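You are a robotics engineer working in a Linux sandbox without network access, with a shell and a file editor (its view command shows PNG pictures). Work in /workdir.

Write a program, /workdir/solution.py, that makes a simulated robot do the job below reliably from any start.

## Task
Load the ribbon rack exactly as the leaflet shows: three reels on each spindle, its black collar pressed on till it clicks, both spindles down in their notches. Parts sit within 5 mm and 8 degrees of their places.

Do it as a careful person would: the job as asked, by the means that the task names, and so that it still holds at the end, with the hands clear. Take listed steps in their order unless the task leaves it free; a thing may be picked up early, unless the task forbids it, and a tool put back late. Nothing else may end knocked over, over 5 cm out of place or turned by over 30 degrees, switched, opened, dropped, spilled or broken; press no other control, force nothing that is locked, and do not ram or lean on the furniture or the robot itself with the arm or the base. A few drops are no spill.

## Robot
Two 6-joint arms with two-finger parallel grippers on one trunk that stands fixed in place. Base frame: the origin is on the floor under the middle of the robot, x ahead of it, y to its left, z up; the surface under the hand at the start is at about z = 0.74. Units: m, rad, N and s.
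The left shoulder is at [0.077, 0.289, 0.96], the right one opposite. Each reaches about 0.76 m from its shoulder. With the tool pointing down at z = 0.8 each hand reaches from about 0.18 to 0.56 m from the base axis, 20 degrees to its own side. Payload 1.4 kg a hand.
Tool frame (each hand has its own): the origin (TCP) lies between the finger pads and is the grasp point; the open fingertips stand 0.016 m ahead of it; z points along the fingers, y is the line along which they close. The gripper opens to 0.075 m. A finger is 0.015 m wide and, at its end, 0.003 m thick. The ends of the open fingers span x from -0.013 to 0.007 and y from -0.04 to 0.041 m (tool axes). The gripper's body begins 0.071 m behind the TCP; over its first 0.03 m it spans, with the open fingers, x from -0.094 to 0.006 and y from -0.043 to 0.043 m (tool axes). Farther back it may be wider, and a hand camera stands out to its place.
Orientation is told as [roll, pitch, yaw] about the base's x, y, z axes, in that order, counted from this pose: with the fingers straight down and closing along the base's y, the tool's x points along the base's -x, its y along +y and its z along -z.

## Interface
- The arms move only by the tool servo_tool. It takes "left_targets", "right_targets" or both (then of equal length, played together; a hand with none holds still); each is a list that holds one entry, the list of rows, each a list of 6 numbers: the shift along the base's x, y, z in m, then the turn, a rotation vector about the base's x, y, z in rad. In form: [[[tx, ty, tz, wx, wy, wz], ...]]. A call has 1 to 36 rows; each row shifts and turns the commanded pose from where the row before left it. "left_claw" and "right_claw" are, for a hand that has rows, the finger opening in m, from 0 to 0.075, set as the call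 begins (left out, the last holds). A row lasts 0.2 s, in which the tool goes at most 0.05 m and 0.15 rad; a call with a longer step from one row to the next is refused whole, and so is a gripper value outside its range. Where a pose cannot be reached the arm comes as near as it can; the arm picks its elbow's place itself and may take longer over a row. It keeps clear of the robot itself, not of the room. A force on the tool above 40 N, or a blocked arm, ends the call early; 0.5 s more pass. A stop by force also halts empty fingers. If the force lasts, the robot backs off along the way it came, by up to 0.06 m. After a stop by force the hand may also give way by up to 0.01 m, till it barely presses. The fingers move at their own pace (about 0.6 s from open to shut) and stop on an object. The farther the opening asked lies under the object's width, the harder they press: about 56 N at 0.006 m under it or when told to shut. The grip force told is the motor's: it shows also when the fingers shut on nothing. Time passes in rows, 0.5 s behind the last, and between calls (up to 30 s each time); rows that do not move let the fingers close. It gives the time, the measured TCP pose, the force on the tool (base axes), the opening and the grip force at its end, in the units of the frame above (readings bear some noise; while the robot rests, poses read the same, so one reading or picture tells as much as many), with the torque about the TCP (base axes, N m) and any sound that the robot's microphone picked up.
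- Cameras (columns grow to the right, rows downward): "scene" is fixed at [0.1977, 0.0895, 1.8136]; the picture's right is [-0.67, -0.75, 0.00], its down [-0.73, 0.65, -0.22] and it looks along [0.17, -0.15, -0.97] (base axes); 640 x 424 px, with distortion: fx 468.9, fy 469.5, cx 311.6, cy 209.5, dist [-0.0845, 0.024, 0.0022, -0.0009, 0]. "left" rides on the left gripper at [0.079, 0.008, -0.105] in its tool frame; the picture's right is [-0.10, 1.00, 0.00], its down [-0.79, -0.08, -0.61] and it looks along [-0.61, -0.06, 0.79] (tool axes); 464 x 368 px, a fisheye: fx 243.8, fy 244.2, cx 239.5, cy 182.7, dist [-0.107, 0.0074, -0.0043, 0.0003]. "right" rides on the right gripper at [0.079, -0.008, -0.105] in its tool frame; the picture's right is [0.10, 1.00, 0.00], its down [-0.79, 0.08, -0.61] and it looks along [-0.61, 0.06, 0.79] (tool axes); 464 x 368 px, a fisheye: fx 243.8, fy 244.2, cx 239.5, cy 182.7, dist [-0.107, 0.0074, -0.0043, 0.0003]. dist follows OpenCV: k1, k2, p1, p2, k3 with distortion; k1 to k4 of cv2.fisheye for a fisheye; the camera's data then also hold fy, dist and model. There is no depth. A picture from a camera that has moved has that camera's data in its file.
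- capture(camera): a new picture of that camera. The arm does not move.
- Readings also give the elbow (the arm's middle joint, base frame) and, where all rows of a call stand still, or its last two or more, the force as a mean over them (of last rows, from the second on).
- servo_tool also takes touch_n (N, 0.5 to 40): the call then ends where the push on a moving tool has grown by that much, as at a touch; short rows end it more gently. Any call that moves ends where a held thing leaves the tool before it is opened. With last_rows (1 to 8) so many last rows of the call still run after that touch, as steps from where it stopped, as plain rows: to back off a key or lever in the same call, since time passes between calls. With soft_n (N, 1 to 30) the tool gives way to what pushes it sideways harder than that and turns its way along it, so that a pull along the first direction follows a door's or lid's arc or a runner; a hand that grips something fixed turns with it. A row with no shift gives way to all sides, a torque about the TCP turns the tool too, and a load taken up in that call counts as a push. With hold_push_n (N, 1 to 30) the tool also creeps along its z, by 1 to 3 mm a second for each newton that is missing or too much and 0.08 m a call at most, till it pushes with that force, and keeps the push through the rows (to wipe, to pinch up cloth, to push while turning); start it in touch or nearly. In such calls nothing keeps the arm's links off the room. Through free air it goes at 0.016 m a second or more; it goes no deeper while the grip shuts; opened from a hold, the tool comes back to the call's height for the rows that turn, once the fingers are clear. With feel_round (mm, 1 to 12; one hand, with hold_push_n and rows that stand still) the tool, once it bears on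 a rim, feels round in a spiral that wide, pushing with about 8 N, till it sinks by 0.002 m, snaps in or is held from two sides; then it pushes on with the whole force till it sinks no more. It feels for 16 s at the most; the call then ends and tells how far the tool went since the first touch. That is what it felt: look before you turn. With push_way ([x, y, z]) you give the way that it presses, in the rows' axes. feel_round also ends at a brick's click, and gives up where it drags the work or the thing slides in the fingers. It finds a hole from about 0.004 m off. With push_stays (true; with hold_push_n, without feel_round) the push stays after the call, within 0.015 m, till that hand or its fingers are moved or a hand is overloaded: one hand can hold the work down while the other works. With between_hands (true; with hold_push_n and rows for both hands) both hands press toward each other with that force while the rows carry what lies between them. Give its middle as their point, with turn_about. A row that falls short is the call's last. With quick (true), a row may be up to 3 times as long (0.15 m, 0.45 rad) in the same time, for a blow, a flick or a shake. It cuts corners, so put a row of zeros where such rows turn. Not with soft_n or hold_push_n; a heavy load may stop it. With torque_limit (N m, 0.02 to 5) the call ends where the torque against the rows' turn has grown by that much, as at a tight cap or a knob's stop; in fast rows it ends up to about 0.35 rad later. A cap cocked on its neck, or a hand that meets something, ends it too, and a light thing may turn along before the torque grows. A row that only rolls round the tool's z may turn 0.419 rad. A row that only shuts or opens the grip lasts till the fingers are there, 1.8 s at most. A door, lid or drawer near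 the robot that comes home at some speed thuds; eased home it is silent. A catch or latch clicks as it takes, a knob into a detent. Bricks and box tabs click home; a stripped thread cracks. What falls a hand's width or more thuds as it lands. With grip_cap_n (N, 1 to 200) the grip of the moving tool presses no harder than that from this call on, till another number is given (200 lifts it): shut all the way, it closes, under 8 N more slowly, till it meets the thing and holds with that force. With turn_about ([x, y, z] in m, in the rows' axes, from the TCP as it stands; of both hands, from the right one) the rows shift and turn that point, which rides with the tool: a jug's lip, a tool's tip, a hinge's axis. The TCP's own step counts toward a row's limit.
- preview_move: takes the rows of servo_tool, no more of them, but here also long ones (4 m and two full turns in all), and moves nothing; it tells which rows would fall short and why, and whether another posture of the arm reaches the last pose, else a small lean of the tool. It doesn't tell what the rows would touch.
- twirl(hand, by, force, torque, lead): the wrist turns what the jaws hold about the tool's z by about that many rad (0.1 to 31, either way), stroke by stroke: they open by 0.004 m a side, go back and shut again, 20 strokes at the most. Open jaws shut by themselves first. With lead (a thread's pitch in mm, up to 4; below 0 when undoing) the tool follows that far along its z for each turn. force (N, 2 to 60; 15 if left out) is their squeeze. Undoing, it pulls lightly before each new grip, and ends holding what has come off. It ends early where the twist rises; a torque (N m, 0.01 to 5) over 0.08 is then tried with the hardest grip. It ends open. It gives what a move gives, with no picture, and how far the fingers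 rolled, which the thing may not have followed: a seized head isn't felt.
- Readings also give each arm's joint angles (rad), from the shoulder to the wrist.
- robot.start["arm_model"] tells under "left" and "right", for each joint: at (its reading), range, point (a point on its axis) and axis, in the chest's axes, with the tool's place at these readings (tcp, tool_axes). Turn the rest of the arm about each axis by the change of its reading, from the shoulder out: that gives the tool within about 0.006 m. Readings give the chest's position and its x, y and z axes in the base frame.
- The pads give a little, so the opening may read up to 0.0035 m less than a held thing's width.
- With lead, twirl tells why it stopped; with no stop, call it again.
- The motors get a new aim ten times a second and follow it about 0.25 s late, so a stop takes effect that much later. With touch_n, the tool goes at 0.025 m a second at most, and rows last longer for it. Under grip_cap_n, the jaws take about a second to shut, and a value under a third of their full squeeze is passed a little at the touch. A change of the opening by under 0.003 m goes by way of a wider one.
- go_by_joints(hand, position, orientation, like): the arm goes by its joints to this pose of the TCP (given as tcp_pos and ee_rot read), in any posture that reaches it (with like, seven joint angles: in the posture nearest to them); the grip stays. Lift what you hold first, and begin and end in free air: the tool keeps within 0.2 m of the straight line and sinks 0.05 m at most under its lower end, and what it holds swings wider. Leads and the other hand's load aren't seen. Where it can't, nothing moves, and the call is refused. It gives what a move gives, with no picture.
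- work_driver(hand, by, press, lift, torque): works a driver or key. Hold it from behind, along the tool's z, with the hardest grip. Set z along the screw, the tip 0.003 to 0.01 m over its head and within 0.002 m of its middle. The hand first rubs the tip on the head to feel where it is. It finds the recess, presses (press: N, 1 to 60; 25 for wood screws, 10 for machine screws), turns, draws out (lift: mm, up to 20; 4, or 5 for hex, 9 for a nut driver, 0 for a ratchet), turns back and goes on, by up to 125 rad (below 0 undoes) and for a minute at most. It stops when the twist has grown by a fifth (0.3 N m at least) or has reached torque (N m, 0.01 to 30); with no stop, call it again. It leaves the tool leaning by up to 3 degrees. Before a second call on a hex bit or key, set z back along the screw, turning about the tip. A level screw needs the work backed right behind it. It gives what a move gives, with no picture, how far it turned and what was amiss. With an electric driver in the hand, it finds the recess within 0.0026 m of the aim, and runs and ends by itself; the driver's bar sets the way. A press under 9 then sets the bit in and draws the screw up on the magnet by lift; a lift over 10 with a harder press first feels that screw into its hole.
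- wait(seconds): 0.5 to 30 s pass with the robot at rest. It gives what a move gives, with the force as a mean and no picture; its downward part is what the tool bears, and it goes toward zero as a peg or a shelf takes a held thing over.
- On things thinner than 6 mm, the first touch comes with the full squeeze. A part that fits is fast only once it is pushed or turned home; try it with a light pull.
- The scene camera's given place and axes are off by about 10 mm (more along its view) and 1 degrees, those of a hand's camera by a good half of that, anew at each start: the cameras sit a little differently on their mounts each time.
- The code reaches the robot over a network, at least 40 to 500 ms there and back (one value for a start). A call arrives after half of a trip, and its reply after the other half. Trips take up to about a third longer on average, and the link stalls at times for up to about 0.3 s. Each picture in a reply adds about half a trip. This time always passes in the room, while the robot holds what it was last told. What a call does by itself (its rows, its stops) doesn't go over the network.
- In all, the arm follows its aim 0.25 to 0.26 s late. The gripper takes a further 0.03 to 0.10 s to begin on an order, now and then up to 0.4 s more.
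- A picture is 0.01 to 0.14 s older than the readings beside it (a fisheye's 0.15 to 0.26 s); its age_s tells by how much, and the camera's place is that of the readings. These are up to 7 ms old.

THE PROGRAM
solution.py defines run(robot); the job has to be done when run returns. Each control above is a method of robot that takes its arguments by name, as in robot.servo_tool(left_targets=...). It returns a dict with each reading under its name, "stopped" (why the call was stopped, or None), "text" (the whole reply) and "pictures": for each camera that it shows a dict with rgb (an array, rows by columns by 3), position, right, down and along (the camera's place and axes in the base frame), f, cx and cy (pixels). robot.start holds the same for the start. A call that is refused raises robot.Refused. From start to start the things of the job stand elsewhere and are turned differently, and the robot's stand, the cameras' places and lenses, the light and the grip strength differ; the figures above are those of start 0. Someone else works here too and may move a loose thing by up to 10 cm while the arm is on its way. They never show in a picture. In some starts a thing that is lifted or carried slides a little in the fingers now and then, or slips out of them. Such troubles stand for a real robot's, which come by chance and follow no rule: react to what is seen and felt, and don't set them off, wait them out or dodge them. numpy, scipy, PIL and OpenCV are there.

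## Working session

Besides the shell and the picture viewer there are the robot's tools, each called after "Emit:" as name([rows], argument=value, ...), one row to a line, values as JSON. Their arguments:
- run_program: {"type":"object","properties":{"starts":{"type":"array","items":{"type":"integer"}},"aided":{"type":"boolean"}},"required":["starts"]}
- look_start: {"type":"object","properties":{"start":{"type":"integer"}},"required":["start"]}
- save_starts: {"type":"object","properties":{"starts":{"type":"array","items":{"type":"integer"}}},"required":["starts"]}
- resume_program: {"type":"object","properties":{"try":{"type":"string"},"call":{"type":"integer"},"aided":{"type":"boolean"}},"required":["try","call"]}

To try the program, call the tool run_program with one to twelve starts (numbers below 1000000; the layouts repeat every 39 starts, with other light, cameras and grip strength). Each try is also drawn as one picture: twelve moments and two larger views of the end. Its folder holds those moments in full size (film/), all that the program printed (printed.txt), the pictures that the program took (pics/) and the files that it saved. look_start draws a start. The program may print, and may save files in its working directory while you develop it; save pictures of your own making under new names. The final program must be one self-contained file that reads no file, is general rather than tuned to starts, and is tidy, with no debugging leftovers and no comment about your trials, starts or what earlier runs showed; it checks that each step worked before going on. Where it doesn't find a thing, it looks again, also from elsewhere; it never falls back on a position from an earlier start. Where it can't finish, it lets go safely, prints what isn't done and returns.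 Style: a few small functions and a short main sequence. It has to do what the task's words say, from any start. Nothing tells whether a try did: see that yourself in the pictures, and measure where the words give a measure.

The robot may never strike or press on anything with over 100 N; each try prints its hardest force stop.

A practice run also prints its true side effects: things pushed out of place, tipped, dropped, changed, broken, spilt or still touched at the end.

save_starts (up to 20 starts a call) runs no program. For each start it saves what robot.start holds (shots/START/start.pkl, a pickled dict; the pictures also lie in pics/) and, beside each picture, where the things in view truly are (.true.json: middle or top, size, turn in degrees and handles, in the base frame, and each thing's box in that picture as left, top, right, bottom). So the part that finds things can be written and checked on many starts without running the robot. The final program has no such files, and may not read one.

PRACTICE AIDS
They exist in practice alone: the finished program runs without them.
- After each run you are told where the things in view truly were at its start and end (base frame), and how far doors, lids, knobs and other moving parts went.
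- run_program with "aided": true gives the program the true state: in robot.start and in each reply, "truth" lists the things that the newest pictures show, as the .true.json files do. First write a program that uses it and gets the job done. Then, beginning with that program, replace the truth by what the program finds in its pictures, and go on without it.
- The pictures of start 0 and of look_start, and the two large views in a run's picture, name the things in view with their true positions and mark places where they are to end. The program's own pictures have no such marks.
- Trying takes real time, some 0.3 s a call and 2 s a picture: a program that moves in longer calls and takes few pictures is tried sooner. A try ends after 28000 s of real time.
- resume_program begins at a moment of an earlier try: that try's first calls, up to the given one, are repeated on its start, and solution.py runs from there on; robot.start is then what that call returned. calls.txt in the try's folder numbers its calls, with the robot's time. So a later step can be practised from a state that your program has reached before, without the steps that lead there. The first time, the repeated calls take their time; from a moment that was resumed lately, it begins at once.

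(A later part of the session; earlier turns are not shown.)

```bash
cd /workdir && cat src/07_arm.py src/08_cell.py src/10_skills.py
```

```text
# ---------------------------------------------------------------- the arms

DOWN = pose(turn=np.pi * Y)                      # the tool with its fingers straight down
TOOL_IN_WRIST = DOWN @ pose((0.044, 0, 0.1663))
JOINT_RANGE = np.array([(-2.58, 3.02), (-1.536, 2.059), (0.45, 3.054),
                        (-1.536, 1.536), (0.3, 2.84), (-2.059, 2.059)])
JOINT_STIFFNESS = np.array([80, 80, 80, 11, 11, 11])            # N m a radian
# How far a pose may be off its reading, by cause: each joint's offset, four joints' sag,
# a shift of the whole arm, and a shift and turn within the hand.
ERROR_SPREAD = np.r_[[0.04] * 6, [0.05] * 4, [0.015] * 3, [0.002] * 3, [0.01] * 3]


def chain(side, joints):
    """For these joint angles: the tool's pose, and each joint's place and axis."""
    links = [((0.06, 0.3 * side, 0.96), -side * Z, 0), ((0.02, 0, 0), Y, 0),
             ((0, 0, 0.264), Y, 90), ((0.245, 0, 0.06), Y, 90),
             ((0, 0, -0.074), side * X, 90), ((0, 0, 0), side * Z, 0)]
    frame, places, axes = np.eye(4), [], []
    for k, (offset, axis, zero) in enumerate(links):
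        frame = frame @ pose(offset, (joints[..., k, None] - zero * DEG) * axis)
        places.append(frame[..., :3, 3])
        axes.append(frame[..., :3, :3] @ axis)
    return frame @ TOOL_IN_WRIST, np.stack(places, -2), np.stack(axes, -2)


def joint_angles(side, tool):
    """The joint angles for a pose of the tool. Out of reach, the elbow comes out straight."""
    x, y, z = np.moveaxis((tool @ inverse(TOOL_IN_WRIST))[..., :3, 3] - (0.06, 0.3 * side, 0.96), -1, 0)
    heading = np.arctan2(y, x)
    local = pose(turn=-heading[..., None] * Z) @ tool
    pitch = np.arctan2(-local[..., 2, 2], local[..., 0, 2])
    out, up = np.hypot(x, y) - 0.02 - 0.074 * np.cos(pitch), z + 0.074 * np.sin(pitch)
    upper, lower, span = 0.264, np.hypot(0.245, 0.06), np.hypot(out, up)

    def corner(a, b, opposite):
        return np.arccos(np.clip((a * a + b * b - opposite ** 2) / (2 * a * b), -1, 1))

    shoulder = np.arctan2(out, up) - corner(upper, span, lower)
    elbow = np.pi - corner(upper, lower, span) + np.arctan2(0.06, 0.245)
    local = pose(turn=(np.pi / 2 - pitch)[..., None] * Y) @ local
    return np.stack([-side * heading, shoulder, elbow, pitch + np.pi / 2 - shoulder - elbow,
                     np.pi / 2 + side * np.arcsin(np.clip(local[..., 1, 2], -1, 1)),
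                     side * np.arctan2(-local[..., 0, 1], -local[..., 0, 0])], -1)


def leeway(joints):
    """How far the nearest joint is from the end of its range."""
    return np.minimum(joints - JOINT_RANGE[:, 0], JOINT_RANGE[:, 1] - joints).min(-1)


def error_effects(side, joints):
    """The step by which each cause of error moves the tool."""
    tool, places, axes = chain(side, joints)
    turns = np.concatenate([np.cross(axes, tool[..., None, :3, 3] - places), axes], -1)
    hand = apply(tool, (-0.04, 0, -0.11))[..., None, :]
    weights = np.concatenate([places[..., 2:5, :], hand], -2)
    loads = [(np.cross(Z, weights[..., k:, :] - places[..., k + 1, None, :])
              * axes[..., k + 1, None, :]).sum((-1, -2)) for k in range(4)]
    own = tool[..., :3, :3].swapaxes(-1, -2)
    none = np.zeros_like(own)
    rigid = np.block([[none + np.eye(3), none], [own, none], [none, own]])
    return np.concatenate([turns, turns[..., 1:5, :] * np.stack(loads, -1)[..., None], rigid], -2)


class Arm:
    """One arm. It learns from its pictures how its true pose differs from its readings."""

    def __init__(self, cell, name):
        self.cell, self.name, self.side = cell, name, 1 if name == 'left' else -1
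        self.mount = inverse(self.reading) @ View(cell.state['pictures'][name]).pose
        self.errors, self.lessons, self.portraits = np.zeros(len(ERROR_SPREAD)), [], []
        self.aim, self.opening = self.reading, WIDE_OPEN         # as commanded
        self.held, self.hold = None, np.eye(4)   # the part in the hand and its pose there
        self.shoulder = apply(inverse(cell.board), (0.06, 0.3 * self.side, MAT_OVER_FLOOR))
        self.rest = joint_angles(self.side, pose((0.265, 0.46 * self.side, 1.0)) @ DOWN)

    def sensor(self, name):
        return np.array(self.cell.state[f'{self.name}_{name}'])

    @property
    def reading(self):
        turn = Rotation.from_euler('xyz', self.sensor('ee_rot')).as_rotvec()
        return pose(self.sensor('tcp_pos'), turn) @ DOWN

    @property
    def joints(self):
        return joint_angles(self.side, self.reading)

    @property
    def tool(self):
        return self.true_pose(self.joints)

    def is_holding(self, width):
        return abs(self.sensor('opening') - width) < 0.004

    def true_pose(self, joints):
        error = self.errors @ error_effects(self.side, joints)
        return inverse(self.cell.board) @ moved(chain(self.side, joints)[0], error)

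    def solve(self, goals):
        """The joint readings at which the tool truly has these poses."""
        goals = self.cell.board @ goals
        joints = joint_angles(self.side, goals)
        for _ in range(3):
            joints = joint_angles(self.side, moved(goals, -self.errors @ error_effects(self.side, joints)))
        return joints

    def learn(self, camera):
        """Take in where the camera truly is. The newest lesson counts most."""
        self.lessons.append((self.reading, self.cell.board @ camera))
        readings, cameras = np.array(self.lessons).swapaxes(0, 1)
        weights = np.repeat([1000., 250], 3) * np.r_[np.ones(len(readings) - 1), 10][:, None]
        errors = step_between(readings, cameras @ inverse(self.mount)) * weights
        effects = error_effects(self.side, joint_angles(self.side, readings)) * weights[:, None]
        effects = np.hstack(effects)
        self.errors = np.linalg.solve(effects @ effects.T + np.diag(ERROR_SPREAD ** -2), effects @ errors.ravel())

    def look(self, picture=None, rough=False):
        """Take a picture and learn from it where the hand is."""
        picture = picture or self.cell.robot.capture(camera=self.name)['pictures'][self.name]
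        if len(self.portraits) < 4 and self.sensor('opening') > WIDE_OPEN - 0.001:
            self.portraits.append(picture)
            self.mount = true_mount(self.portraits, self.mount)
        view = View(picture)
        view.pose = self.mount
        mask_gripper(view, self.sensor('opening'))
        view.pose = self.tool @ self.mount
        if self.held:
            self.held.pose = self.tool @ self.hold
        solids = self.cell.solids(fixed=False)
        if (not rough and localise(view, solids, rough=False)) or localise(view, solids, rough=True):
            self.learn(view.pose)
        view.pose = self.tool @ self.mount
        return view

    def gaps(self, joints, solids, opening, reach=0.02, loaded=False):
        """How far the arm, and with `loaded` its part, stays from the solids in each posture.

        Gaps wider than the reach are not told apart.
        """
        balls = gripper_balls(opening)
        if loaded:
            balls = np.vstack([balls, self.held.balls(self.hold)])
        forearm = np.linspace(*chain(self.side, joints)[1].swapaxes(0, 1)[2:4], 5, axis=1)
        points = [apply(self.true_pose(joints), balls[:, :3]), apply(inverse(self.cell.board), forearm)]
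        radii = np.r_[balls[:, 3], [0.045] * 5]
        return (distances(np.concatenate(points, 1), solids, radii + reach) - radii).min(1)

    def command(self, aims, **options):
        """Lead the commanded pose through these poses, one a row."""
        for first in range(0, len(aims), 36):
            batch = np.array([self.aim, *aims[first:first + 36]])
            options[f'{self.name}_targets'] = [step_between(batch[:-1], batch[1:]).tolist()]
            self.cell.state = self.cell.robot.servo_tool(**options)
            self.cell.clicks += 'click' in self.cell.state['text']
            self.aim = self.reading if self.cell.state['stopped'] else batch[-1]
            if self.cell.state['stopped']:
                raise Setback(f"the {self.name} arm was stopped: {self.cell.state['stopped']}")

    def claw(self, opening):
        """The option that sets the fingers, if they are not yet set so."""
        change, self.opening = opening != self.opening, opening
        return {f'{self.name}_claw': opening} if change else {}

    def grip(self, opening, force=200):
        self.command([self.aim], grip_cap_n=force, **self.claw(opening))

    def advance(self, step, pace, pause=0):
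        count = 2 + int(max(norm(step[:3]) / pace, norm(step[3:]) / 0.08) - 0.5)
        self.command(moved(self.aim, np.outer(np.minimum(np.arange(1, count + pause + 1) / count, 1), step)))

    def glide(self, tool, pause=0):
        """Go straight to a pose near by."""
        joints = self.solve(tool)
        if leeway(joints) < 0:
            raise Setback(f'the {self.name} arm does not reach')
        self.advance(step_between(self.aim, chain(self.side, joints)[0]), 0.02, pause)

    def nudge(self, *shifts):
        """Lead the command, and so the tool, through these shifts, whatever it trails by."""
        way = subdivided(np.array([np.zeros(3), *shifts]), 0.008)[1:]
        self.command(pose(way @ self.cell.board[:3, :3].T) @ self.aim)

    def bear_down(self, force):
        """Push down this much harder, bending the soft joints so that the tool keeps its place."""
        bend = -force * error_effects(self.side, self.joints)[:6, 2] / JOINT_STIFFNESS
        self.advance(step_between(self.aim, chain(self.side, joint_angles(self.side, self.aim) + bend)[0]), 0.004)

    def clearest_way(self, goal):
        """Of several ways to these joint angles, the one high over the table and clear of things."""
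        ends, solids = np.array([self.joints, goal]), self.cell.solids(without=[self.held]) + GROUND
        tools, opening = self.true_pose(ends), self.opening or self.sensor('opening')
        inward = unit((self.shoulder - tools[:, :3, 3]) * [1, 1, 0])
        options = []
        for height, back in [(0, 0), *mesh([0.17, 0.22, 0.27], [0, 0.06, 0.12])]:
            raised = pose(np.maximum(height - tools[:, 2:3, 3], 0) * Z + back * inward) @ tools
            corners = np.clip(self.solve(raised), *(JOINT_RANGE + [0.05, -0.05]).T)
            way = subdivided(np.array([ends[0], *corners, ends[1]]), 0.05)
            gaps, places = self.gaps(way, solids, opening, 0.06, bool(self.held)), self.true_pose(way)[:, :3, 3]
            low = np.maximum(0.16 + (self.held.height / 2 if self.held else 0) - places[1:, 2], 0)
            risk = (np.maximum(1 - gaps / 0.03, 0) ** 3).sum() + 60 * low @ norm(np.diff(places[:, :2], axis=0))
            if gaps.min() > min(0.002, *gaps[[0, -1]] - 0.002):
                options.append((risk + 0.012 * len(way), way, gaps))
        if not options:
            raise Setback(f'the {self.name} arm has no clear way')
        return min(options, key=lambda option: option[0])[1:]

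    def travel(self, goal, opening=None):
        """Go to these joint angles, slowly where it is tight, and come to rest there."""
        claw = self.claw(opening or self.opening)
        way, gaps = self.clearest_way(goal)
        poses = chain(self.side, way)[0]
        steps, pace = step_between(poses[:-1], poses[1:]), np.clip(0.7 * gaps[1:], 0.015, 0.04)
        clock = np.cumsum(np.r_[0, np.maximum(norm(steps[:, :3]), norm(steps[:, 3:]) / 3) / pace])
        ticks = np.r_[np.linspace(0, clock[-1] - 0.2, 2 + int(clock[-1]))[1:], clock[-1], clock[-1]]
        self.command(chain(self.side, np.array([np.interp(ticks, clock, q) for q in way.T]).T)[0], **claw)
        if abs(self.joints - goal).max() > 0.06:
            self.aim = self.reading
            raise Setback(f'the {self.name} arm fell short')

# ---------------------------------------------------------------- the table as a whole

RECIPE = ('red', 'white', 'green', 'collar'), ('blue', 'yellow', 'pink', 'collar')   # front, back
OUTLOOKS = np.array([(x, side * y, 0) for side in (1, -1)
                     for x, y in ((-0.09, 0.29), (0.13, 0.29), (0.13, 0.09), (-0.09, 0.09))])
YAWS = pose(turn=np.arange(0, 360, 15)[:, None] * DEG * Z)


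class Cell:
    """The robot and what it knows of the table."""

    def __init__(self, robot):
        self.robot, self.state, self.clicks = robot, robot.start, 0
        pictures = robot.start['pictures']
        self.board = find_board([View(picture) for picture in pictures.values()])
        pedestal = hull(mesh((-0.2, min(0.172, self.board[0, 3] - 0.2)), (-0.46, 0.46), (0.8, 0.865)))
        self.furniture = RACK + placed(inverse(self.board), [pedestal])
        self.loose = [Part(name) for names in RECIPE for name in ('spindle', *names)]
        self.spindles = []                       # those in a socket or in the rack
        self.arms, self.busy = [Arm(self, 'left'), Arm(self, 'right')], None
        views = [arm.look(pictures[arm.name], rough=True) for arm in self.arms]
        overview = View(pictures['scene'])
        overview.pose = inverse(self.board) @ overview.pose
        if localise(overview, [], rough=True):
            views.append(overview)
        self.furniture += leaflet_solid(find_leaflet(views), 0.006)

    def solids(self, without=(), fixed=True):
        parts = [part for part in self.loose + self.spindles if part.pose is not None and part not in without]
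        return self.furniture * fixed + [solid for part in parts for solid in part.solids(part.pose)]

    def use(self, arm):
        """Make room for this arm: the other one goes to rest."""
        for other in self.arms:
            if other is not arm and abs(other.joints - other.rest).max() > 0.15:
                self.busy = other
                other.travel(other.rest)
        self.busy = arm

    def inspect(self, place):
        """Views of this place from above: one, or none if no hand gets there."""
        leans = mesh(np.array([-15, 0, 15, 30, 45]) * DEG)
        sights = pose(turn=-leans * Y) @ DOWN @ pose(-0.2 / np.cos(leans) * Z)
        tools = (pose(place) @ YAWS[:, None] @ sights).reshape(-1, 4, 4)
        for arm in sorted(self.arms, key=lambda arm: norm(arm.shoulder - place)):
            joints = arm.solve(tools)
            clear = (leeway(joints) > 0.15) & (arm.gaps(joints, self.solids(), WIDE_OPEN, 0.04) > 0.03)
            if clear.any():
                self.use(arm)
                costs = abs(joints[:, 5]) + 0.5 * abs(joints[:, 4] - np.pi / 2) + 3 * tools[:, 2, 2]
                arm.travel(joints[clear][costs[clear].argmin()], WIDE_OPEN)
                return [arm.look(rough=True)]
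        return []

    def survey(self):
        """Look the whole table over and note where the loose parts are."""
        views = [view for place in OUTLOOKS for view in self.inspect(place)]
        for part in sorted(self.loose, key=lambda part: part.kind != 'reel'):
            part.pose = find_part(views, part, self.solids(without=[part]))

    def recognise(self, views, part):
        """The part's pose in these views: where it is expected, or else anywhere."""
        solids = self.solids(without=[part])
        found = best_match(views, part, np.array(part.guesses)[:, None], solids) if part.guesses else None
        return find_part(views, part, solids) if found is None else found

    def seek(self, part):
        """Look for a part that has gone astray, from one place after another."""
        last = [part.middle(guess) * [1, 1, 0] for guess in part.guesses[:1]]
        around = sorted(OUTLOOKS, key=lambda place: norm(place - (last or OUTLOOKS)[0]))
        views = []
        for place in last + around + [place * [1.6, 1.4, 0] for place in around]:
            views += self.inspect(place)
            part.pose = self.recognise(views[-3:], part) if views else None
            if part.pose is not None:
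                return
        raise Setback(f'the {part.name} part is nowhere to be seen')

    def confirm(self, view, part):
        """Measure the part anew in a close view, and note what else has moved in it."""
        expected, solids = part.pose, self.solids(without=[part])
        part.pose, share = part.measure([view], solids, expected, (0.005, 0.005, 0.0015), 0.03)
        if share < 0.4 or (not part.load and presence([view], part, part.pose[None])[0] < 0.12):
            part.guesses.insert(0, expected)
            part.pose = self.recognise([view], part)
            raise Setback(f'the {part.name} part is not where it was')
        for other in self.loose:
            if other is not part and other.pose is not None and self.has_moved(view, other):
                raise Setback(f'the {other.name} part has moved')

    def has_moved(self, view, part):
        solids = self.solids(without=[part])
        if view.sees(part.balls(part.pose)[:, :3], solids).mean() > 0.8 \
                and presence([view], part, part.pose[None])[0] < 0.08:
            found = find_part([view], part, solids)
            if found is not None and 0.008 < norm(part.middle(found) - part.middle(part.pose)) < 0.13:
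                part.pose = found
                return True
        return False


# ---------------------------------------------------------------- handling parts

STEERING = np.array([0.7, 0.7, 1])               # the share of an error that one nudge takes out


def check_hold(arm):
    if not arm.is_holding(style_of(arm.held).width):
        raise Setback(f'the {arm.held.name} part is not in the fingers')


def take(cell, move):
    """Grip the part and lift it clear."""
    arm, part, style, expected = move.arm, move.part, style_of(move.part), move.part.pose
    cell.use(arm)
    arm.travel(arm.solve(standoff(expected @ move.grip, 0.055)), style.opening)
    cell.confirm(arm.look(), part)
    if norm(part.middle(part.pose) - part.middle(expected)) > 0.007:
        raise Setback(f'the {part.name} part has shifted')
    tool = part.pose @ move.grip
    arm.glide(standoff(tool, 0.02))
    for _ in range(3):
        arm.nudge(tool[:3, 3] - arm.tool[:3, 3])
        miss = norm(tool[:3, 3] - arm.tool[:3, 3])
        if miss < 0.0018:
            break
    if miss > 0.005:
        raise Setback(f'the hand does not get round the {part.name} part')
    arm.grip(0, style.force)
    arm.held, arm.hold = part, inverse(arm.tool) @ part.pose
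    arm.hold[1, 3] -= part.middle(arm.hold)[1]
    part.guesses = [part.pose]
    check_hold(arm)
    arm.glide(pose(RISE * Z) @ arm.tool)
    check_hold(arm)


def measure_hold(cell, arm, view):
    """See how the part sits in the fingers, where it may have slid. Tells whether that worked."""
    part, tool, middle = arm.held, arm.tool, pose(arm.held.middle(arm.hold))
    solids = cell.solids(without=[part])
    frame, share = part.measure([view], solids, tool @ arm.hold, (0.0015, 0.0007, 0.0015), (0.015, 0.03, 0.015), tool)
    if share < 0.7:
        slides = mesh([-0.005, 0, 0.005], [0], [-0.005, 0, 0.005], [0], [-0.4, -0.15, 0, 0.15, 0.4], [0])
        fits = [part.measure([view], solids, guess, (0.004, 0.0007, 0.004), (0.015, 0.1, 0.015), tool)
                for guess in tool @ moved(np.tile(middle, (len(slides), 1, 1)), slides) @ inverse(middle) @ arm.hold]
        frame, share = max([(frame, share + 0.06)] + fits, key=lambda fit: fit[1])
    if share > 0.4:
        part.pose, arm.hold = frame, inverse(tool) @ frame
    return share > 0.4


def sight(cell, arm, berth):
    """Look at the part in the hand and at its host. Gives the pose at rest to aim for."""
    part, host, view = arm.held, berth.host, arm.look()
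    seen = measure_hold(cell, arm, view)
    if berth.rims and not (seen and np.isfinite(leaving_costs(arm, part, inverse(arm.hold), berth))):
        raise Setback(f'the {part.name} part sits askew in the fingers')
    if host:
        frame, share = host.measure([view], cell.solids(without=[host]), host.pose, 0.0007, 0.01, reaches=(4, 2))
        if share > 0.3:
            return pose((apply(frame, 0.11 * Z) - berth.rest[:3, 3]) * [1, 1, 0]) @ berth.rest
    return berth.rest


def way_to(arm, rest, height=0):
    """The shift that takes the part's foot, or if it lies its middle, to this height over its rest."""
    point = arm.held.height / 2 * Z * (1 - rest[2, 2])
    return apply(rest, point) + height * Z - apply(arm.tool @ arm.hold, point)


def sink(arm, rest, height):
    """Lower the part to this height in steps. Tells whether nothing held it up."""
    for level in subdivided(np.array([-way_to(arm, rest)[2:], [height]]), 0.021)[1:, 0]:
        arm.nudge(way_to(arm, rest, level) * STEERING)
        check_hold(arm)
        if way_to(arm, rest, level)[2] < -0.005:
            return False
    return True


def pass_rim(arm, rest, rim, spread):
    """Lower the part past a height at which it may catch. Where it bears, lift it and try a little aside."""
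    for peck in range(9):
        target = pose(turn=(2.4 * peck + 1e4 * spread) * Z)[:3, 0] * spread * np.sqrt(max(peck - 1, 0))
        for _ in range(3):
            way = (way_to(arm, rest, rim + 0.003) + target) * STEERING
            if norm(way[:2]) > 0.0008:
                arm.nudge(way * [1, 1, way[2] < 0])
        way = (way_to(arm, rest, rim - 0.005) + target) * STEERING
        arm.nudge(way * [1, 1, 0], way * [1, 1, 0.5], way)
        check_hold(arm)
        if way_to(arm, rest, rim)[2] > 0.002:
            return True
        arm.nudge((0.008 - way[2]) * Z, (0.008 - way[2]) * Z, -way[2] * Z)
    return False


def lower(cell, arm, berth):
    """From over the berth, bring the part down into it."""
    for spread in (0.00045, 0.0006, 0.0008):
        rest = sight(cell, arm, berth)
        height = -way_to(arm, rest)[2] - 0.01
        arm.glide(pose(height * Z) @ rest @ inverse(arm.hold))
        if all(sink(arm, rest, rim + 0.004) and pass_rim(arm, rest, rim, spread) for rim in berth.rims if rim < height) \
                and sink(arm, rest, berth.drop):
            return
        arm.glide(pose(0.02 * Z) @ arm.tool, pause=1)
    raise Setback(f'the {arm.held.name} part does not go down')


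def press_home(cell, arm):
    """Bear down on the collar, harder and harder, till it clicks."""
    for force in (6, 4, 4, 4, 4, 4, 4):
        if cell.clicks:
            return
        arm.bear_down(force)
    if not cell.clicks:
        raise Setback('the collar does not click')


def put(cell, arm, berth):
    """Carry the part in the hand to the berth, leave it there and see how it lies."""
    part = arm.held
    costs = leaving_costs(arm, part, YAWS @ inverse(arm.hold), berth)
    if not np.isfinite(costs.min()):
        raise Setback(f'the {part.name} part cannot be left there as it is held')
    berth = berth._replace(rest=berth.rest @ YAWS[costs.argmin()])
    part.guesses.insert(0, berth.rest)
    arm.travel(arm.solve(pose(hover_height(berth) * Z) @ berth.rest @ inverse(arm.hold)))
    check_hold(arm)
    cell.clicks = 0
    lower(cell, arm, berth)
    if berth.host and part.kind == 'collar':
        press_home(cell, arm)
    let_go(arm)
    part.pose = berth.rest
    cell.confirm(arm.look(), part)


def let_go(arm):
    """Take the load off the hand, open it and draw it back."""
    opening, arm.held = style_of(arm.held).opening, None
    arm.glide(arm.tool)
    arm.grip(opening)
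    arm.glide(standoff(arm.tool, 0.055), pause=1)


def recover(cell):
    """After a setback: lift the hand clear, and set aside what it still holds."""
    arm = cell.busy
    part = arm.held
    if part and not arm.is_holding(style_of(part).width):
        part.pose = part = arm.held = None
    tool = arm.tool
    height = 0.15 if part else 0.09
    low = (part.balls(tool @ arm.hold) if part else tool[None, :, 3])[:, 2].min()
    if low < height:
        arm.glide(pose((height - low) * Z) @ tool)
    if part:
        for spot in free_spots(cell, part):
            if np.isfinite(leaving_costs(arm, part, YAWS @ inverse(arm.hold), spot)).any():
                return put(cell, arm, spot)


def is_home(cell, part, berth):
    """Whether the part lies in the berth; a collar also has to have clicked."""
    tilt = angle(part.pose[:3, 2], berth.rest[:3, 2])
    return norm(part.middle(part.pose) - part.middle(berth.rest)) < 0.004 and tilt < 6 * DEG \
        and (part.kind != 'collar' or cell.clicks > 0)


def persist(cell, parts, choose_move):
    """Make the moves that are called for till there are none, getting over setbacks on the way."""
    troubled = False
    for _ in range(14):
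        try:
            if troubled:
                recover(cell)
            troubled = False
            for part in parts:
                if part.pose is None:
                    cell.seek(part)
            move = choose_move()
            if move is None:
                return
            take(cell, move)
            put(cell, move.arm, move.berth)
        except (Setback, cell.robot.Refused) as trouble:
            print(f'Setback: {trouble}.')
            troubled = True
    raise Setback('too many setbacks')


def bring(cell, part, berth):
    persist(cell, [*cell.loose, part], lambda: None if is_home(cell, part, berth) else next_move(cell, part, berth))


# ---------------------------------------------------------------- the job

def nearest(cell, name, socket):
    return min((part for part in cell.loose if part.name == name), key=lambda part: norm(part.pose[:3, 3] - socket))


def fill_and_lay(cell, names, notch):
    """Stand a spindle in a socket, thread its reels, press its collar on and lay it in the rack."""
    socket = min(SOCKETS, key=lambda socket: socket_cost(cell, socket, notch))
    persist(cell, cell.loose, lambda: clearing_move(cell, socket))
    spindle = nearest(cell, 'spindle', socket)
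    bring(cell, spindle, socket_berth(socket))
    cell.loose.remove(spindle)
    cell.spindles.append(spindle)
    for name in names:
        part = nearest(cell, name, socket)
        bring(cell, part, spindle_berth(socket, spindle, part))
        cell.loose.remove(part)
        spindle.load.append(part)
    bring(cell, spindle, notch_berth(notch))


def run(robot):
    cell, undone = Cell(robot), ['front', 'back']
    try:
        cell.survey()
        for names, notch in zip(RECIPE, NOTCHES):
            fill_and_lay(cell, names, notch)
            undone.pop(0)
        cell.use(None)
    except (Setback, robot.Refused) as trouble:
        print(f'Giving up: {trouble}. Spindles not done: {undone}.')
```

```bash
cd /workdir && cat src/09_plan.py src/05_parts.py src/06_find.py dev/log.py dev/build.py; cat dev/maxset.txt
```

```text
# ---------------------------------------------------------------- planning moves

# How a kind of part is gripped: the point between the pads that meets its axis, the heights
# on that axis (best first), the hand's leans from it, the opening before and on it, the force.
Style = namedtuple('Style', 'pad heights leans opening width force')
STYLES = {'reel': Style((-0.001, 0, 0.015), (0.005, 0.009), range(-40, 61, 10), WIDE_OPEN, 0.052, 45),
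          'collar': Style((-0.001, 0, 0.015), (0.0045, 0.007), range(-60, 61, 10), 0.05, 0.0305, 200),
          'spindle': Style((-0.001, 0, 0.01), (0.07, 0.048), range(-130, 131, 10), 0.04, 0.009, 35),
          'loaded': Style((-0.006, 0, 0.002), (0.064, 0.074), range(-120, 121, 10), 0.068, 0.051, 45)}
# Where a part is to go: its pose at rest, and heights over that: where the hand lets go,
# and where the part may catch on its way down. Last, the spindle that it goes on.
Berth = namedtuple('Berth', 'rest drop rims host', defaults=(0, (), None))
Move = namedtuple('Move', 'cost arm part grip berth')
PIN_FLOOR, SHOULDER, TIP = 0.0015, 0.0986, 0.1285                # heights of a spindle in a socket
RISE = 0.04                                      # a part is lifted straight by this much
AWKWARD = 3                                      # the cost from which a detour is considered


def style_of(part):
    return STYLES['loaded' if part.load else part.kind]


def socket_berth(socket):
    return Berth(pose(socket + PIN_FLOOR * Z), rims=(SOCKET_TOP - PIN_FLOOR,))


def spindle_berth(socket, spindle, part):
    """The place of the next part on a spindle that stands in the socket."""
    seat = PIN_FLOOR + spindle.seat(len(spindle.load))
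    if part.kind == 'collar':
        return Berth(pose(socket + seat * Z), 0.007, (TIP - seat,), spindle)
    return Berth(pose(socket + seat * Z), max(0.052 - seat, 0.002), (TIP - seat, SHOULDER - seat), spindle)


def notch_berth(notch):
    return Berth(pose(notch + 0.0642 * Y, np.pi / 2 * X), rims=(0.029, 0.017))


def hover_height(berth):
    return max(berth.rims, default=0.01) + 0.025


def standoff(tools, distance):
    """Poses up and back from these, from which an open hand comes in."""
    return pose(distance * unit(Z - tools[..., :3, 2])) @ tools


def stance_costs(arm, part, tools, rise, host=None):
    """How awkward each of these poses of the tool is, to take or leave the part at."""
    shape, tools = tools.shape[:-2], tools.reshape(-1, 4, 4)
    costs, opening = np.full(len(tools), np.inf), style_of(part).opening
    good = np.flatnonzero((tools[:, 2, 2] < -0.3) & (leeway(joint_angles(arm.side, arm.cell.board @ tools)) > 0))
    if len(good):
        tools = tools[good]
        joints = arm.solve(np.array([tools, standoff(tools, 0.025), standoff(tools, 0.055), pose(rise * Z) @ tools]))
        slack = leeway(joints).min(0)
        below = GROUND + (host.solids(host.pose) if host else [])
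        gap = arm.gaps(joints.reshape(-1, 6), arm.cell.solids(without=[part, host]), opening).reshape(4, -1).min(0)
        clear = (slack > 0.08) & (gap > 0.003) & (arm.gaps(joints[0], below, opening) > 0.001)
        costs[good] = np.where(clear, 0, np.inf) + 4 * np.maximum(1 - gap / 0.02, 0) ** 2 \
            + 2 * np.maximum(1 - slack / 0.35, 0) ** 2 + 0.15 * abs(joints[0, :, 5]) + 0.5 * (1 + tools[:, 2, 2])
    return costs.reshape(shape)


def leaving_costs(arm, part, grips, berth):
    """The same for leaving the part in the berth, with these poses of the tool in its frame."""
    tools = pose(berth.drop * Z) @ berth.rest @ grips
    return stance_costs(arm, part, tools, hover_height(berth) - berth.drop, berth.host)


def grip_choices(part, lean):
    """Poses of the tool in the part's frame, in rows that differ in yaw only; and each row's cost."""
    style = style_of(part)
    choices = mesh(style.heights, [degrees * DEG for degrees in style.leans if abs(degrees) <= lean])
    grips = pose(choices[:, :1] * Z, -choices[:, 1:] * Y) @ DOWN @ pose(-np.array(style.pad))
    balls = gripper_balls(style.opening)
    clear = (distances(apply(grips, balls[:, :3]), part.solids(np.eye(4))) - balls[:, 3]).min(1) > 0.002
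    costs = 0.5 * (choices[:, 0] != style.heights[0]) + np.minimum(2 * (choices[:, 1] - 10 * DEG) ** 2, 1) * (not part.load)
    return YAWS @ grips[clear, None], costs[clear]


def plan(cell, part, berth):
    """The best way for one hand to take the part to the berth."""
    best, others = Move(np.inf, None, part, None, berth), cell.solids([part, berth.host], fixed=False)
    if distances(part.balls(berth.rest)[:, :3], others).min() < 0.002:
        return best
    grips, costs = grip_choices(part, 30 if berth.host else 180)
    for arm in cell.arms:
        taking = stance_costs(arm, part, part.pose @ grips, RISE)
        rows = np.flatnonzero(np.isfinite(taking).any(1))
        if len(rows):
            totals = taking[rows].min(1) + leaving_costs(arm, part, grips[rows], berth).min(1) + costs[rows]
            if totals.min() < best.cost:
                row = rows[totals.argmin()]
                best = Move(totals.min(), arm, part, grips[row, taking[row].argmin()], berth)
    return best


def ways_to_lie(part):
    """Poses in which the part can be let go of on the mat, about the origin."""
    if part.kind == 'spindle':
        lying = pose(SHAPES['reel'][0][2] * Z, np.pi / 2 * Y) if part.load else LYING
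        return YAWS[::3] @ pose(-part.height / 2 * X) @ lying
    slant = angle(part.pose[:3, 2], Z)
    aslant = pointed(pose(SHAPES[part.kind][0][2] * np.sin(slant) * Z), part.pose[:3, 2])
    return [np.eye(4), aslant] if slant > 0.15 else [np.eye(4)]


def free_spots(cell, part):
    """Berths to set the part aside in, the best first: free sockets, or roomy places on the mat."""
    solids, size = cell.solids(without=[part]), max(0.04, 0.4 * part.height)
    if part.kind == 'spindle':
        yield from (socket_berth(socket) for socket in SOCKETS if distances(socket + 0.06 * Z, solids) > 0.02)
    places = mesh(np.linspace(-1, 1, 16) * (MAT[0] - 0.75 * size), np.linspace(-1, 1, 41) * (MAT[1] - size), [0])
    room = np.min([distances(places + height * Z, solids) for height in (0.008, 0.07)], 0)
    room = np.minimum(room, np.min([norm(places - socket) for socket in SOCKETS], 0) - 0.045)
    costs = np.max([norm(places - arm.shoulder) for arm in cell.arms], 0) + 4 * np.maximum(1.5 * size - room, 0)
    costs[room < size] = np.inf
    for _ in range(6):
        if np.isfinite(costs).any():
            place = places[costs.argmin()]
            costs[norm(places - place) < 0.07] = np.inf
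            yield from (Berth(pose(place) @ way) for way in ways_to_lie(part))


@contextmanager
def supposing(thing, **facts):
    """Think of a thing as being otherwise for a while."""
    true = {name: getattr(thing, name) for name in facts}
    vars(thing).update(facts)
    yield
    vars(thing).update(true)


def detour(cell, other, cost_after, least):
    """The move that sets a part aside, if that and the cost after it stay under the least so far."""
    best = None
    for spot in free_spots(cell, other):
        first = plan(cell, other, spot)
        if first.cost + 1.5 < least:
            with supposing(other, pose=spot.rest):
                total = first.cost + 1.5 + cost_after()
            if total < least:
                best, least = first._replace(cost=total), total
        if best and least < AWKWARD + 1.5:
            break
    return best


def next_move(cell, part, berth):
    """The move to the berth, or a better one before it: of the part, or of what is in its way."""
    best, ends = plan(cell, part, berth), np.array([part.middle(part.pose), berth.rest[:3, 3]])
    if best.cost > AWKWARD:
        best = detour(cell, part, lambda: plan(cell, part, berth).cost, best.cost) or best
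    for other in cell.loose:
        if best.cost > AWKWARD + 1.5 and other is not part and other.pose is not None \
                and norm(ends - other.middle(other.pose)).min() < 0.08 + 1.5 * other.height:
            with supposing(other, pose=None):
                helps = plan(cell, part, berth).cost + 1.5 < best.cost
            best = helps and detour(cell, other, lambda: plan(cell, part, berth).cost, best.cost) or best
    if not np.isfinite(best.cost):
        raise Setback(f'no hand gets the {part.name} part to its place')
    return best


def full_spindle(socket):
    """A spindle as it will stand in the socket when it is filled."""
    spindle = Part('spindle')
    spindle.pose, spindle.load = socket_berth(socket).rest, [Part(name) for name in RECIPE[0]]
    return spindle


def socket_cost(cell, socket, notch):
    """How awkward it is to fill a spindle in this socket and lay it in the notch."""
    spindle, reel = full_spindle(socket), Part('red')
    with supposing(cell, loose=[]):
        laying = min(plan(cell, spindle, notch_berth(notch)).cost, 3 * AWKWARD)
        spindle.load = []
        grips, costs = grip_choices(reel, 30)
        berth = spindle_berth(socket, spindle, reel)
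        return laying + 4 * min((leaving_costs(arm, reel, grips, berth).min(1) + costs).min() for arm in cell.arms)


def clearing_move(cell, socket):
    """A move that sets aside a part which a full spindle in the socket would hem in, or None."""
    spindle = full_spindle(socket)
    for part in cell.loose:
        if part.kind != 'spindle' and part.pose is not None and norm(part.pose[:3, 3] - socket) < 0.12:
            def cost_later():
                with supposing(cell, spindles=cell.spindles + [spindle]):
                    return plan(cell, part, Berth(pose(socket + TIP * Z), host=spindle)).cost
            cost = cost_later()
            move = cost > AWKWARD and detour(cell, part, cost_later, cost)
            if move:
                return move
    return None


# ---------------------------------------------------------------- the parts

# Each shape is a pile of cylinders (low, high, radius) on the part's z axis.
SHAPES = {'spindle': [(0, 0.0193, 0.004), (0.0193, 0.0289, 0.0158), (0.0289, 0.0971, 0.005), (0.0971, 0.127, 0.004)],
          'reel': [(0, 0.022, 0.0268)],
          'collar': [(0, 0.0115, 0.0162)]}
RIBBON = 0.0011, 0.0209, 0.024                   # what is wound between a reel's two flanges
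SOLIDS = {kind: [cylinder(*piece) for piece in shape] for kind, shape in SHAPES.items()}
CORES = dict(SOLIDS, reel=[cylinder(*RIBBON), cylinder(0, RIBBON[0], 0.0268), cylinder(RIBBON[1], 0.0218, 0.0268)])


def flank_marks(low, high, radius, eye):
    """The two straight outlines of a cylinder."""
    turns = np.arctan2(eye[1], eye[0]) + np.arccos(min(radius / norm(eye[:2]), 1)) * np.array([-1, 1])
    return [line_marks(out * radius + low * Z, out * radius + high * Z, out, ANY_CHANGE, 0.0025)
            for out in np.c_[np.cos(turns), np.sin(turns), [0, 0]]]


def reel_marks(name, eye):
    """A reel shows where ribbon and flanges meet, and the bore and label on its nearer face."""
    marks, rim = flank_marks(*RIBBON, eye), SHAPES['reel'][0][2]
    for level, outward in zip(RIBBON, (-1, 1)):
        beyond = (eye[2] - level) * outward
        border = circle_marks(level, rim if beyond > 0 else RIBBON[2], ANY_CHANGE)
        facing = border[:, 2] @ eye > rim
        marks.append(border[facing])
        face = level + 0.0009 * outward
        if beyond > 0.2 * norm(eye[:2]):
            rings = [(0.0054, BRIGHTER), (0.009, -BRIGHTER), (0.0241, BRIGHTER)]
            marks += [circle_marks(face, *ring) for ring in rings[:1 if name == 'white' else 3]]
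        if name == 'white':
            marks.append(circle_marks(face if beyond > 0 else level, rim, ANY_CHANGE)[facing != (beyond > 0)])
    return marks


def outline_marks(part, eye):
    """The edges that a part may show to an eye, both in the part's frame."""
    if part.kind == 'reel':
        return np.vstack(reel_marks(part.name, eye))
    marks = []
    for low, high, radius in SHAPES[part.kind]:
        marks += flank_marks(low, high, radius, eye)
        marks += [circle_marks(height, radius, ANY_CHANGE) for height in (low, high)]
        marks += [circle_marks(height, 0.0041, BRIGHTER) for height in (low, high) if part.kind == 'collar']
    return np.vstack(marks)


class Part:
    """A spindle, reel or collar. A spindle carries its load along."""

    def __init__(self, name):
        self.name, self.pose, self.load = name, None, []
        self.guesses = []                        # poses to try first when it has to be sought
        self.kind = name if name in SHAPES else 'reel'
        self.height = SHAPES[self.kind][-1][1]

    def middle(self, frame):
        return apply(frame, self.height / 2 * Z)

    def seat(self, index):
        """The height on a spindle of the foot of this part of its load."""
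        return SHAPES['spindle'][1][1] + 0.0005 + index * SHAPES['reel'][0][1] + 0.0015 * (index == 3)

    def pieces(self, frame):
        """The part and all that is on it, each with its pose."""
        return [(self, frame)] + [(part, frame @ pose(self.seat(k) * Z)) for k, part in enumerate(self.load)]

    def solids(self, frame, shapes=SOLIDS):
        return [solid for part, place in self.pieces(frame) for solid in placed(place, shapes[part.kind])]

    def marks(self, view, frame, solids):
        marks = np.vstack([placed_marks(place, outline_marks(part, apply(inverse(place), view.eye)))
                           for part, place in self.pieces(frame)])
        return marks[view.sees(marks[:, 0], solids + self.solids(frame, CORES))]

    def measure(self, views, solids, guess, shift, tilt, axes=np.eye(4), reaches=(8, 4, 2)):
        """Fit the part to the pictures, from a guess that may be off by such shifts and tilts.

        Gives its pose and the share of its edges that fit.
        """
        about, spread = axes.copy(), np.r_[np.broadcast_to(shift, 3), np.broadcast_to(tilt, 3)]
        about[:3, 3] = self.middle(guess)
        frame, hits, total = fit(views, lambda view, frame: self.marks(view, frame, solids),
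                                 guess, about, spread, reaches)
        return frame, hits / max(total, 60)

    def balls(self, frame):
        """Balls (x, y, z, radius) that stand for the part."""
        points = [apply(place, ring(12) * radius + height * Z)
                  for part, place in self.pieces(frame) for low, high, radius in SHAPES[part.kind]
                  for height in np.linspace(low, high, 2 + int((high - low) / 0.03))]
        return np.pad(np.vstack(points), ((0, 0), (0, 1)))

# ---------------------------------------------------------------- finding things

# Colours against the mat's, in logarithms: red over green, blue over green, brightness.
TINTS = {'red': (1.18, 0.08, -0.6), 'white': (0.07, -0.06, 0.4), 'green': (-0.65, -0.42, -0.6),
         'blue': (-0.33, 0.5, -0.4), 'yellow': (0.26, -1.08, -0.1), 'pink': (0.52, 0.19, 0.1),
         'collar': (0.06, 0, -0.95), 'spindle': (0.3, -0.39, -0.45)}
CELL = 0.004
AREA = np.arange(-0.26, 0.33, CELL), np.arange(-0.54, 0.54, CELL)
LYING = pose(0.0184 * Z, 96.7 * DEG * Y)         # a spindle on its flange and tip


@lru_cache(16)
def tints(view):
    """The picture in the terms of TINTS."""
    spots = GRID_MARKS[::9, 0] + 0.006
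    mat = sample(view.logs, view.project(spots[view.sees(spots)]))
    return (view.logs - np.median(mat, 0)) @ np.float32([[1, 0, 1 / 3], [-1, -1, 1 / 3], [0, 1, 1 / 3]])


def likeness(tint, name):
    return np.exp(-0.5 * (((tint - TINTS[name]) / (0.12, 0.12, 0.4)) ** 2).sum(-1))


def resting(places, radius):
    """How a disc lies at these places: flat, or aslant from the board's edge to the table."""
    beyond = (places - np.clip(places, -BOARD, BOARD)) * [1, 1, 0]
    out = norm(beyond)[..., None]
    tilt = np.arcsin(np.minimum(-TABLE / (radius + out + 1e-9), 0.6)) * (out > 0) * (out < radius)
    level = np.where(out < radius, -out * np.tan(tilt), TABLE * (out > 0))
    return pose(places * [1, 1, 0] + level * Z, np.cross(Z, unit(beyond)) * tilt)


def presence(views, part, frames):
    """How much the pictures look as if the part had each of these poses, from 0 to 1."""
    inner, outer = np.concatenate([
        [ring(8) * reach + height * Z for reach in (0.6 * radius, radius + 0.006)]
        for low, high, radius in SHAPES[part.kind]
        for height in np.linspace(high, low, 1 + int((high - low) / 0.025), endpoint=False)], 1)
    scores = np.zeros((len(views), len(frames)))
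    for score, view in zip(scores, views):
        near = view.sees(part.middle(frames))
        pixels = [view.project(apply(frames[near], points)) for points in (inner, outer)]
        inside, outside = (sample(tints(view), at) for at in pixels)
        seen = sample(view.usable, pixels[0]) * sample(view.usable, pixels[1]) > 0.99
        score[near] = (seen * likeness(inside, part.name) * np.minimum(norm(inside - outside) / 0.3, 1)).mean(1)
    return np.sort(scores, 0)[-2:].mean(0)


def likely_places(views, part, taken, count):
    """The places where a patch of the part's colour stands out most."""
    places = resting(mesh(*AREA, [0]), 0)[:, :3, 3]
    size, level = {'reel': (0.014, 0.022), 'collar': (0.008, 0.008), 'spindle': (0.005, 0.025)}[part.kind]
    score = 0
    for view in views:
        pixels = view.project(places + level * Z).reshape(len(AREA[0]), -1, 2)
        patch = likeness(sample(tints(view), pixels), part.name) * sample(view.usable, pixels)
        narrow, wide = (cv2.GaussianBlur(patch, (0, 0), k * size / CELL) for k in (1, 2.5))
        score = score + np.maximum(narrow - wide, 0)
    peaks = np.flatnonzero((score == cv2.dilate(score, np.ones((5, 5)))) & (score > 0.02))
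    peaks = peaks[distances(places[peaks] + 0.01 * Z, taken) > 0.008]
    return places[peaks[np.argsort(-score.flat[peaks])[:count]]]


def best_match(views, part, groups, solids):
    """Of these groups of guesses, the pose that the pictures bear out best, or None."""
    guesses = []
    for frames in groups:
        scores = presence(views, part, frames)
        if part.kind == 'spindle':
            scores *= distances(part.middle(frames), solids) > 0.012
        guesses.append((scores.max(), frames[scores.argmax()]))
    best, found = 0, None
    for score, frame in sorted(guesses, key=lambda guess: -guess[0])[:3]:
        near = [view for view in views if view.sees(part.middle(frame)[None], solids).all()]
        frame, share = part.measure(near, solids, frame, 0.004, 0.05)
        if score > 0.15 and share > (0.3 if part.kind == 'reel' else 0.48) and score * share > best:
            best, found = score * share, frame
    return found


def find_part(views, part, solids):
    """Look for a loose part in the pictures, apart from the solids. Gives its pose or None."""
    spindle = part.kind == 'spindle'
    places = likely_places(views, part, solids, 12 if spindle else 5)
    nearby = mesh(*[np.linspace(-0.012, 0.012, 9)] * 2, [0])
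    upright = resting(places[:, None] + nearby, 0 if spindle else SHAPES[part.kind][0][2])
    found = best_match(views, part, upright, solids)
    if found is None and spindle:
        turns = pose(turn=np.arange(0, 360, 5)[:, None, None] * DEG * Z)
        lying = turns @ pose(mesh(np.arange(-0.12, 0, 0.012), [-0.005, 0, 0.005], [0])) @ LYING
        found = best_match(views, part, resting(places, 0)[:, None] @ lying.reshape(-1, 4, 4), solids)
    return found


LEAFLET = np.array([0.134, 0.21, 0.265])         # its top corner, from the middle of its foot


def leaflet_solid(frame, margin):
    corners = np.array([(0, 1, 0), (1, 1, 1), (2, 1, 0)]) * LEAFLET + (-margin, margin, 0)
    return placed(frame, [hull(np.vstack([corners, corners * [1, -1, 1]]))])


def find_leaflet(views):
    """The pose of the leaflet that stands behind the board."""
    slope, foot = LEAFLET * [1, 0, 1], np.outer(np.linspace(-0.2, 0.2, 17), Y)
    sides = np.array([side * Y for side in (-1, 1) for _ in range(8)])
    edges = sides * LEAFLET + np.outer(np.tile(np.linspace(0.05, 0.6, 8), 2), slope)
    probes = np.vstack([foot + 0.04 * slope, edges - 0.012 * sides]), np.vstack([foot - 0.01 * X, edges + 0.012 * sides])
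    return search(views, probes, TABLE, (0.22, 0, 0), (0.08, 0.2, 0.35), 15)
# ---- dev only: logging wrapper
import sys,time; sys.path.insert(0,'/workdir/dev')
from rec import recorded
np.set_printoptions(precision=1,suppress=True,linewidth=220)
U=np.repeat([1e3,1/DEG],3); G=globals(); D={}
def say(*a):
    c=D.get('cell'); print('%4d %5.0fs'%(len(D['robot'].calls),c.state['time'] if c else 0),*a,flush=True)
def wrap(owner,name):
    def deco(f):
        old=owner[name] if isinstance(owner,dict) else getattr(owner,name)
        new=lambda *a,**k: f(old,*a,**k)
        owner.__setitem__(name,new) if isinstance(owner,dict) else setattr(owner,name,new)
    return deco
def desc(m): return '%s by %s cost %.1f lean %.0f from %s to %s'%(m.part.name,m.arm.name,m.cost,np.arctan2(-m.grip[2,0],-m.grip[2,2])/DEG,m.part.pose[:3,3]*1e3,m.berth.rest[:3,3]*1e3)
@wrap(Cell,'__init__')
def _(f,s,robot):
    D['robot']=robot; f(s,robot); D['cell']=s; say('board',s.board[:3,3]*1e3,np.arctan2(s.board[1,0],s.board[0,0])/DEG)
@wrap(G,'fit')
def _(f,*a):
    r=f(*a); D['fit']=r[1:]; return r
@wrap(G,'localise')
def _(f,*a,**k):
    r=f(*a,**k); D['loc']=D.get('loc','')+' %s%d/%d'%('' if r else 'FAIL ',*D['fit']); return r
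@wrap(Arm,'look')
def _(f,s,*a,**k):
    t=s.tool; D['loc']=''; v=f(s,*a,**k); say('  look',s.name[0],D['loc'],step_between(t,s.tool)*U)
    D['robot'].notes.append(dict(call=len(D['robot'].calls),cam=s.name,pose=v.pose,mount=s.mount,parts=[])); return v
@wrap(Part,'measure')
def _(f,s,views,solids,guess,*a,**k):
    r=f(s,views,solids,guess,*a,**k)
    if 'quiet' in D: D['quiet'].append(r[1])
    elif len(views)==1:
        say('    fit',s.name,len(s.load),'%.2f'%r[1],'at',r[0][:3,3]*1e3,'moved',(s.middle(r[0])-s.middle(guess))*1e3,'axis',r[0][:3,2]*57.3,'turned %.1f'%(angle(r[0][:3,2],guess[:3,2])/DEG))
        D['robot'].notes[-1]['parts'].append((s.name,[p.name for p in s.load],r[0]))
    return r
@wrap(Cell,'survey')
def _(f,s):
    f(s)
    for p in s.loose: say('survey',p.name,None if p.pose is None else (p.middle(p.pose)*1e3,round(angle(p.pose[:3,2],Z)/DEG)))
@wrap(G,'take')
def _(f,c,m):
    say('TAKE',desc(m)); f(c,m); say('  held, opening %.1f force %.0f'%(m.arm.sensor('opening')*1e3,m.arm.sensor('gripper_force')))
@wrap(G,'put')
def _(f,c,arm,b):
    say('PUT',arm.held.name,b.rest[:3,3]*1e3); f(c,arm,b)
@wrap(G,'pass_rim')
def _(f,arm,rest,rim,sp):
    say('  rim at',(rest[:3,3]+rim*Z)*1e3); n=len(D['robot'].calls); r=f(arm,rest,rim,sp); say('  RIM',arm.held.name,arm.name,'%.0f'%((rest[2,3]+rim)*1e3),r,'calls',len(D['robot'].calls)-n); return r
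@wrap(G,'measure_hold')
def _(f,c,arm,v):
    h=arm.hold; D['quiet']=[]; r=f(c,arm,v); q=D.pop('quiet'); p=arm.held; m=pose(p.height/2*Z)
    say('    hold',p.name,r,'%.2f'%q[0],'best %.2f'%max(q),step_between(h@m,arm.hold@m)*U,'foot',p.pose[:3,3]*1e3)
    D['robot'].notes[-1]['parts'].append((p.name,[x.name for x in p.load],p.pose)); return r
@wrap(G,'recover')
def _(f,c):
    D['n']=D.get('n',0)+1; say('RECOVER',D['n'])
    if D['n']>int(open('/workdir/dev/maxset.txt').read()): raise KeyError('dev limit')
    f(c)
@wrap(Cell,'seek')
def _(f,c,p):
    say('SEEK',p.name); f(c,p)
def where(s,tag):
    st=s.cell.state; extra={k:v for k,v in st.items() if not k.startswith(('left','right','chest')) and k not in('stopped','text','time','truth','pictures','stops so far')}
    say('    ',tag,(s.tool@s.hold if s.held else s.tool)[:3,3]*1e3,'lag',s.cell.board[:3,:3].T@(s.aim-s.reading)[:3,3]*1e3,'F',s.sensor('ft_force'),extra or '')
for _n in ('nudge','glide','bear_down','grip','travel'):
    @wrap(Arm,_n)
    def _(f,s,*a,_n=_n,**k):
        f(s,*a,**k); where(s,_n+' '+s.name[0]+(' %s'%(a[-1]*1e3) if _n=='nudge' else ''))
run=recorded(run)
import glob,sys
src=''.join(open(f).read() for f in sorted(glob.glob('/workdir/src/[0-9]*.py')))
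open('/workdir/dev/lib.py','w').write(src)
if len(sys.argv)>1:
    extra='' if sys.argv[1]=='final' else '\n\n'+''.join(open('/workdir/dev/'+a).read() for a in sys.argv[1:])
    open('/workdir/solution.py','w').write(src.rstrip('\n')+'\n'+extra)
4
```

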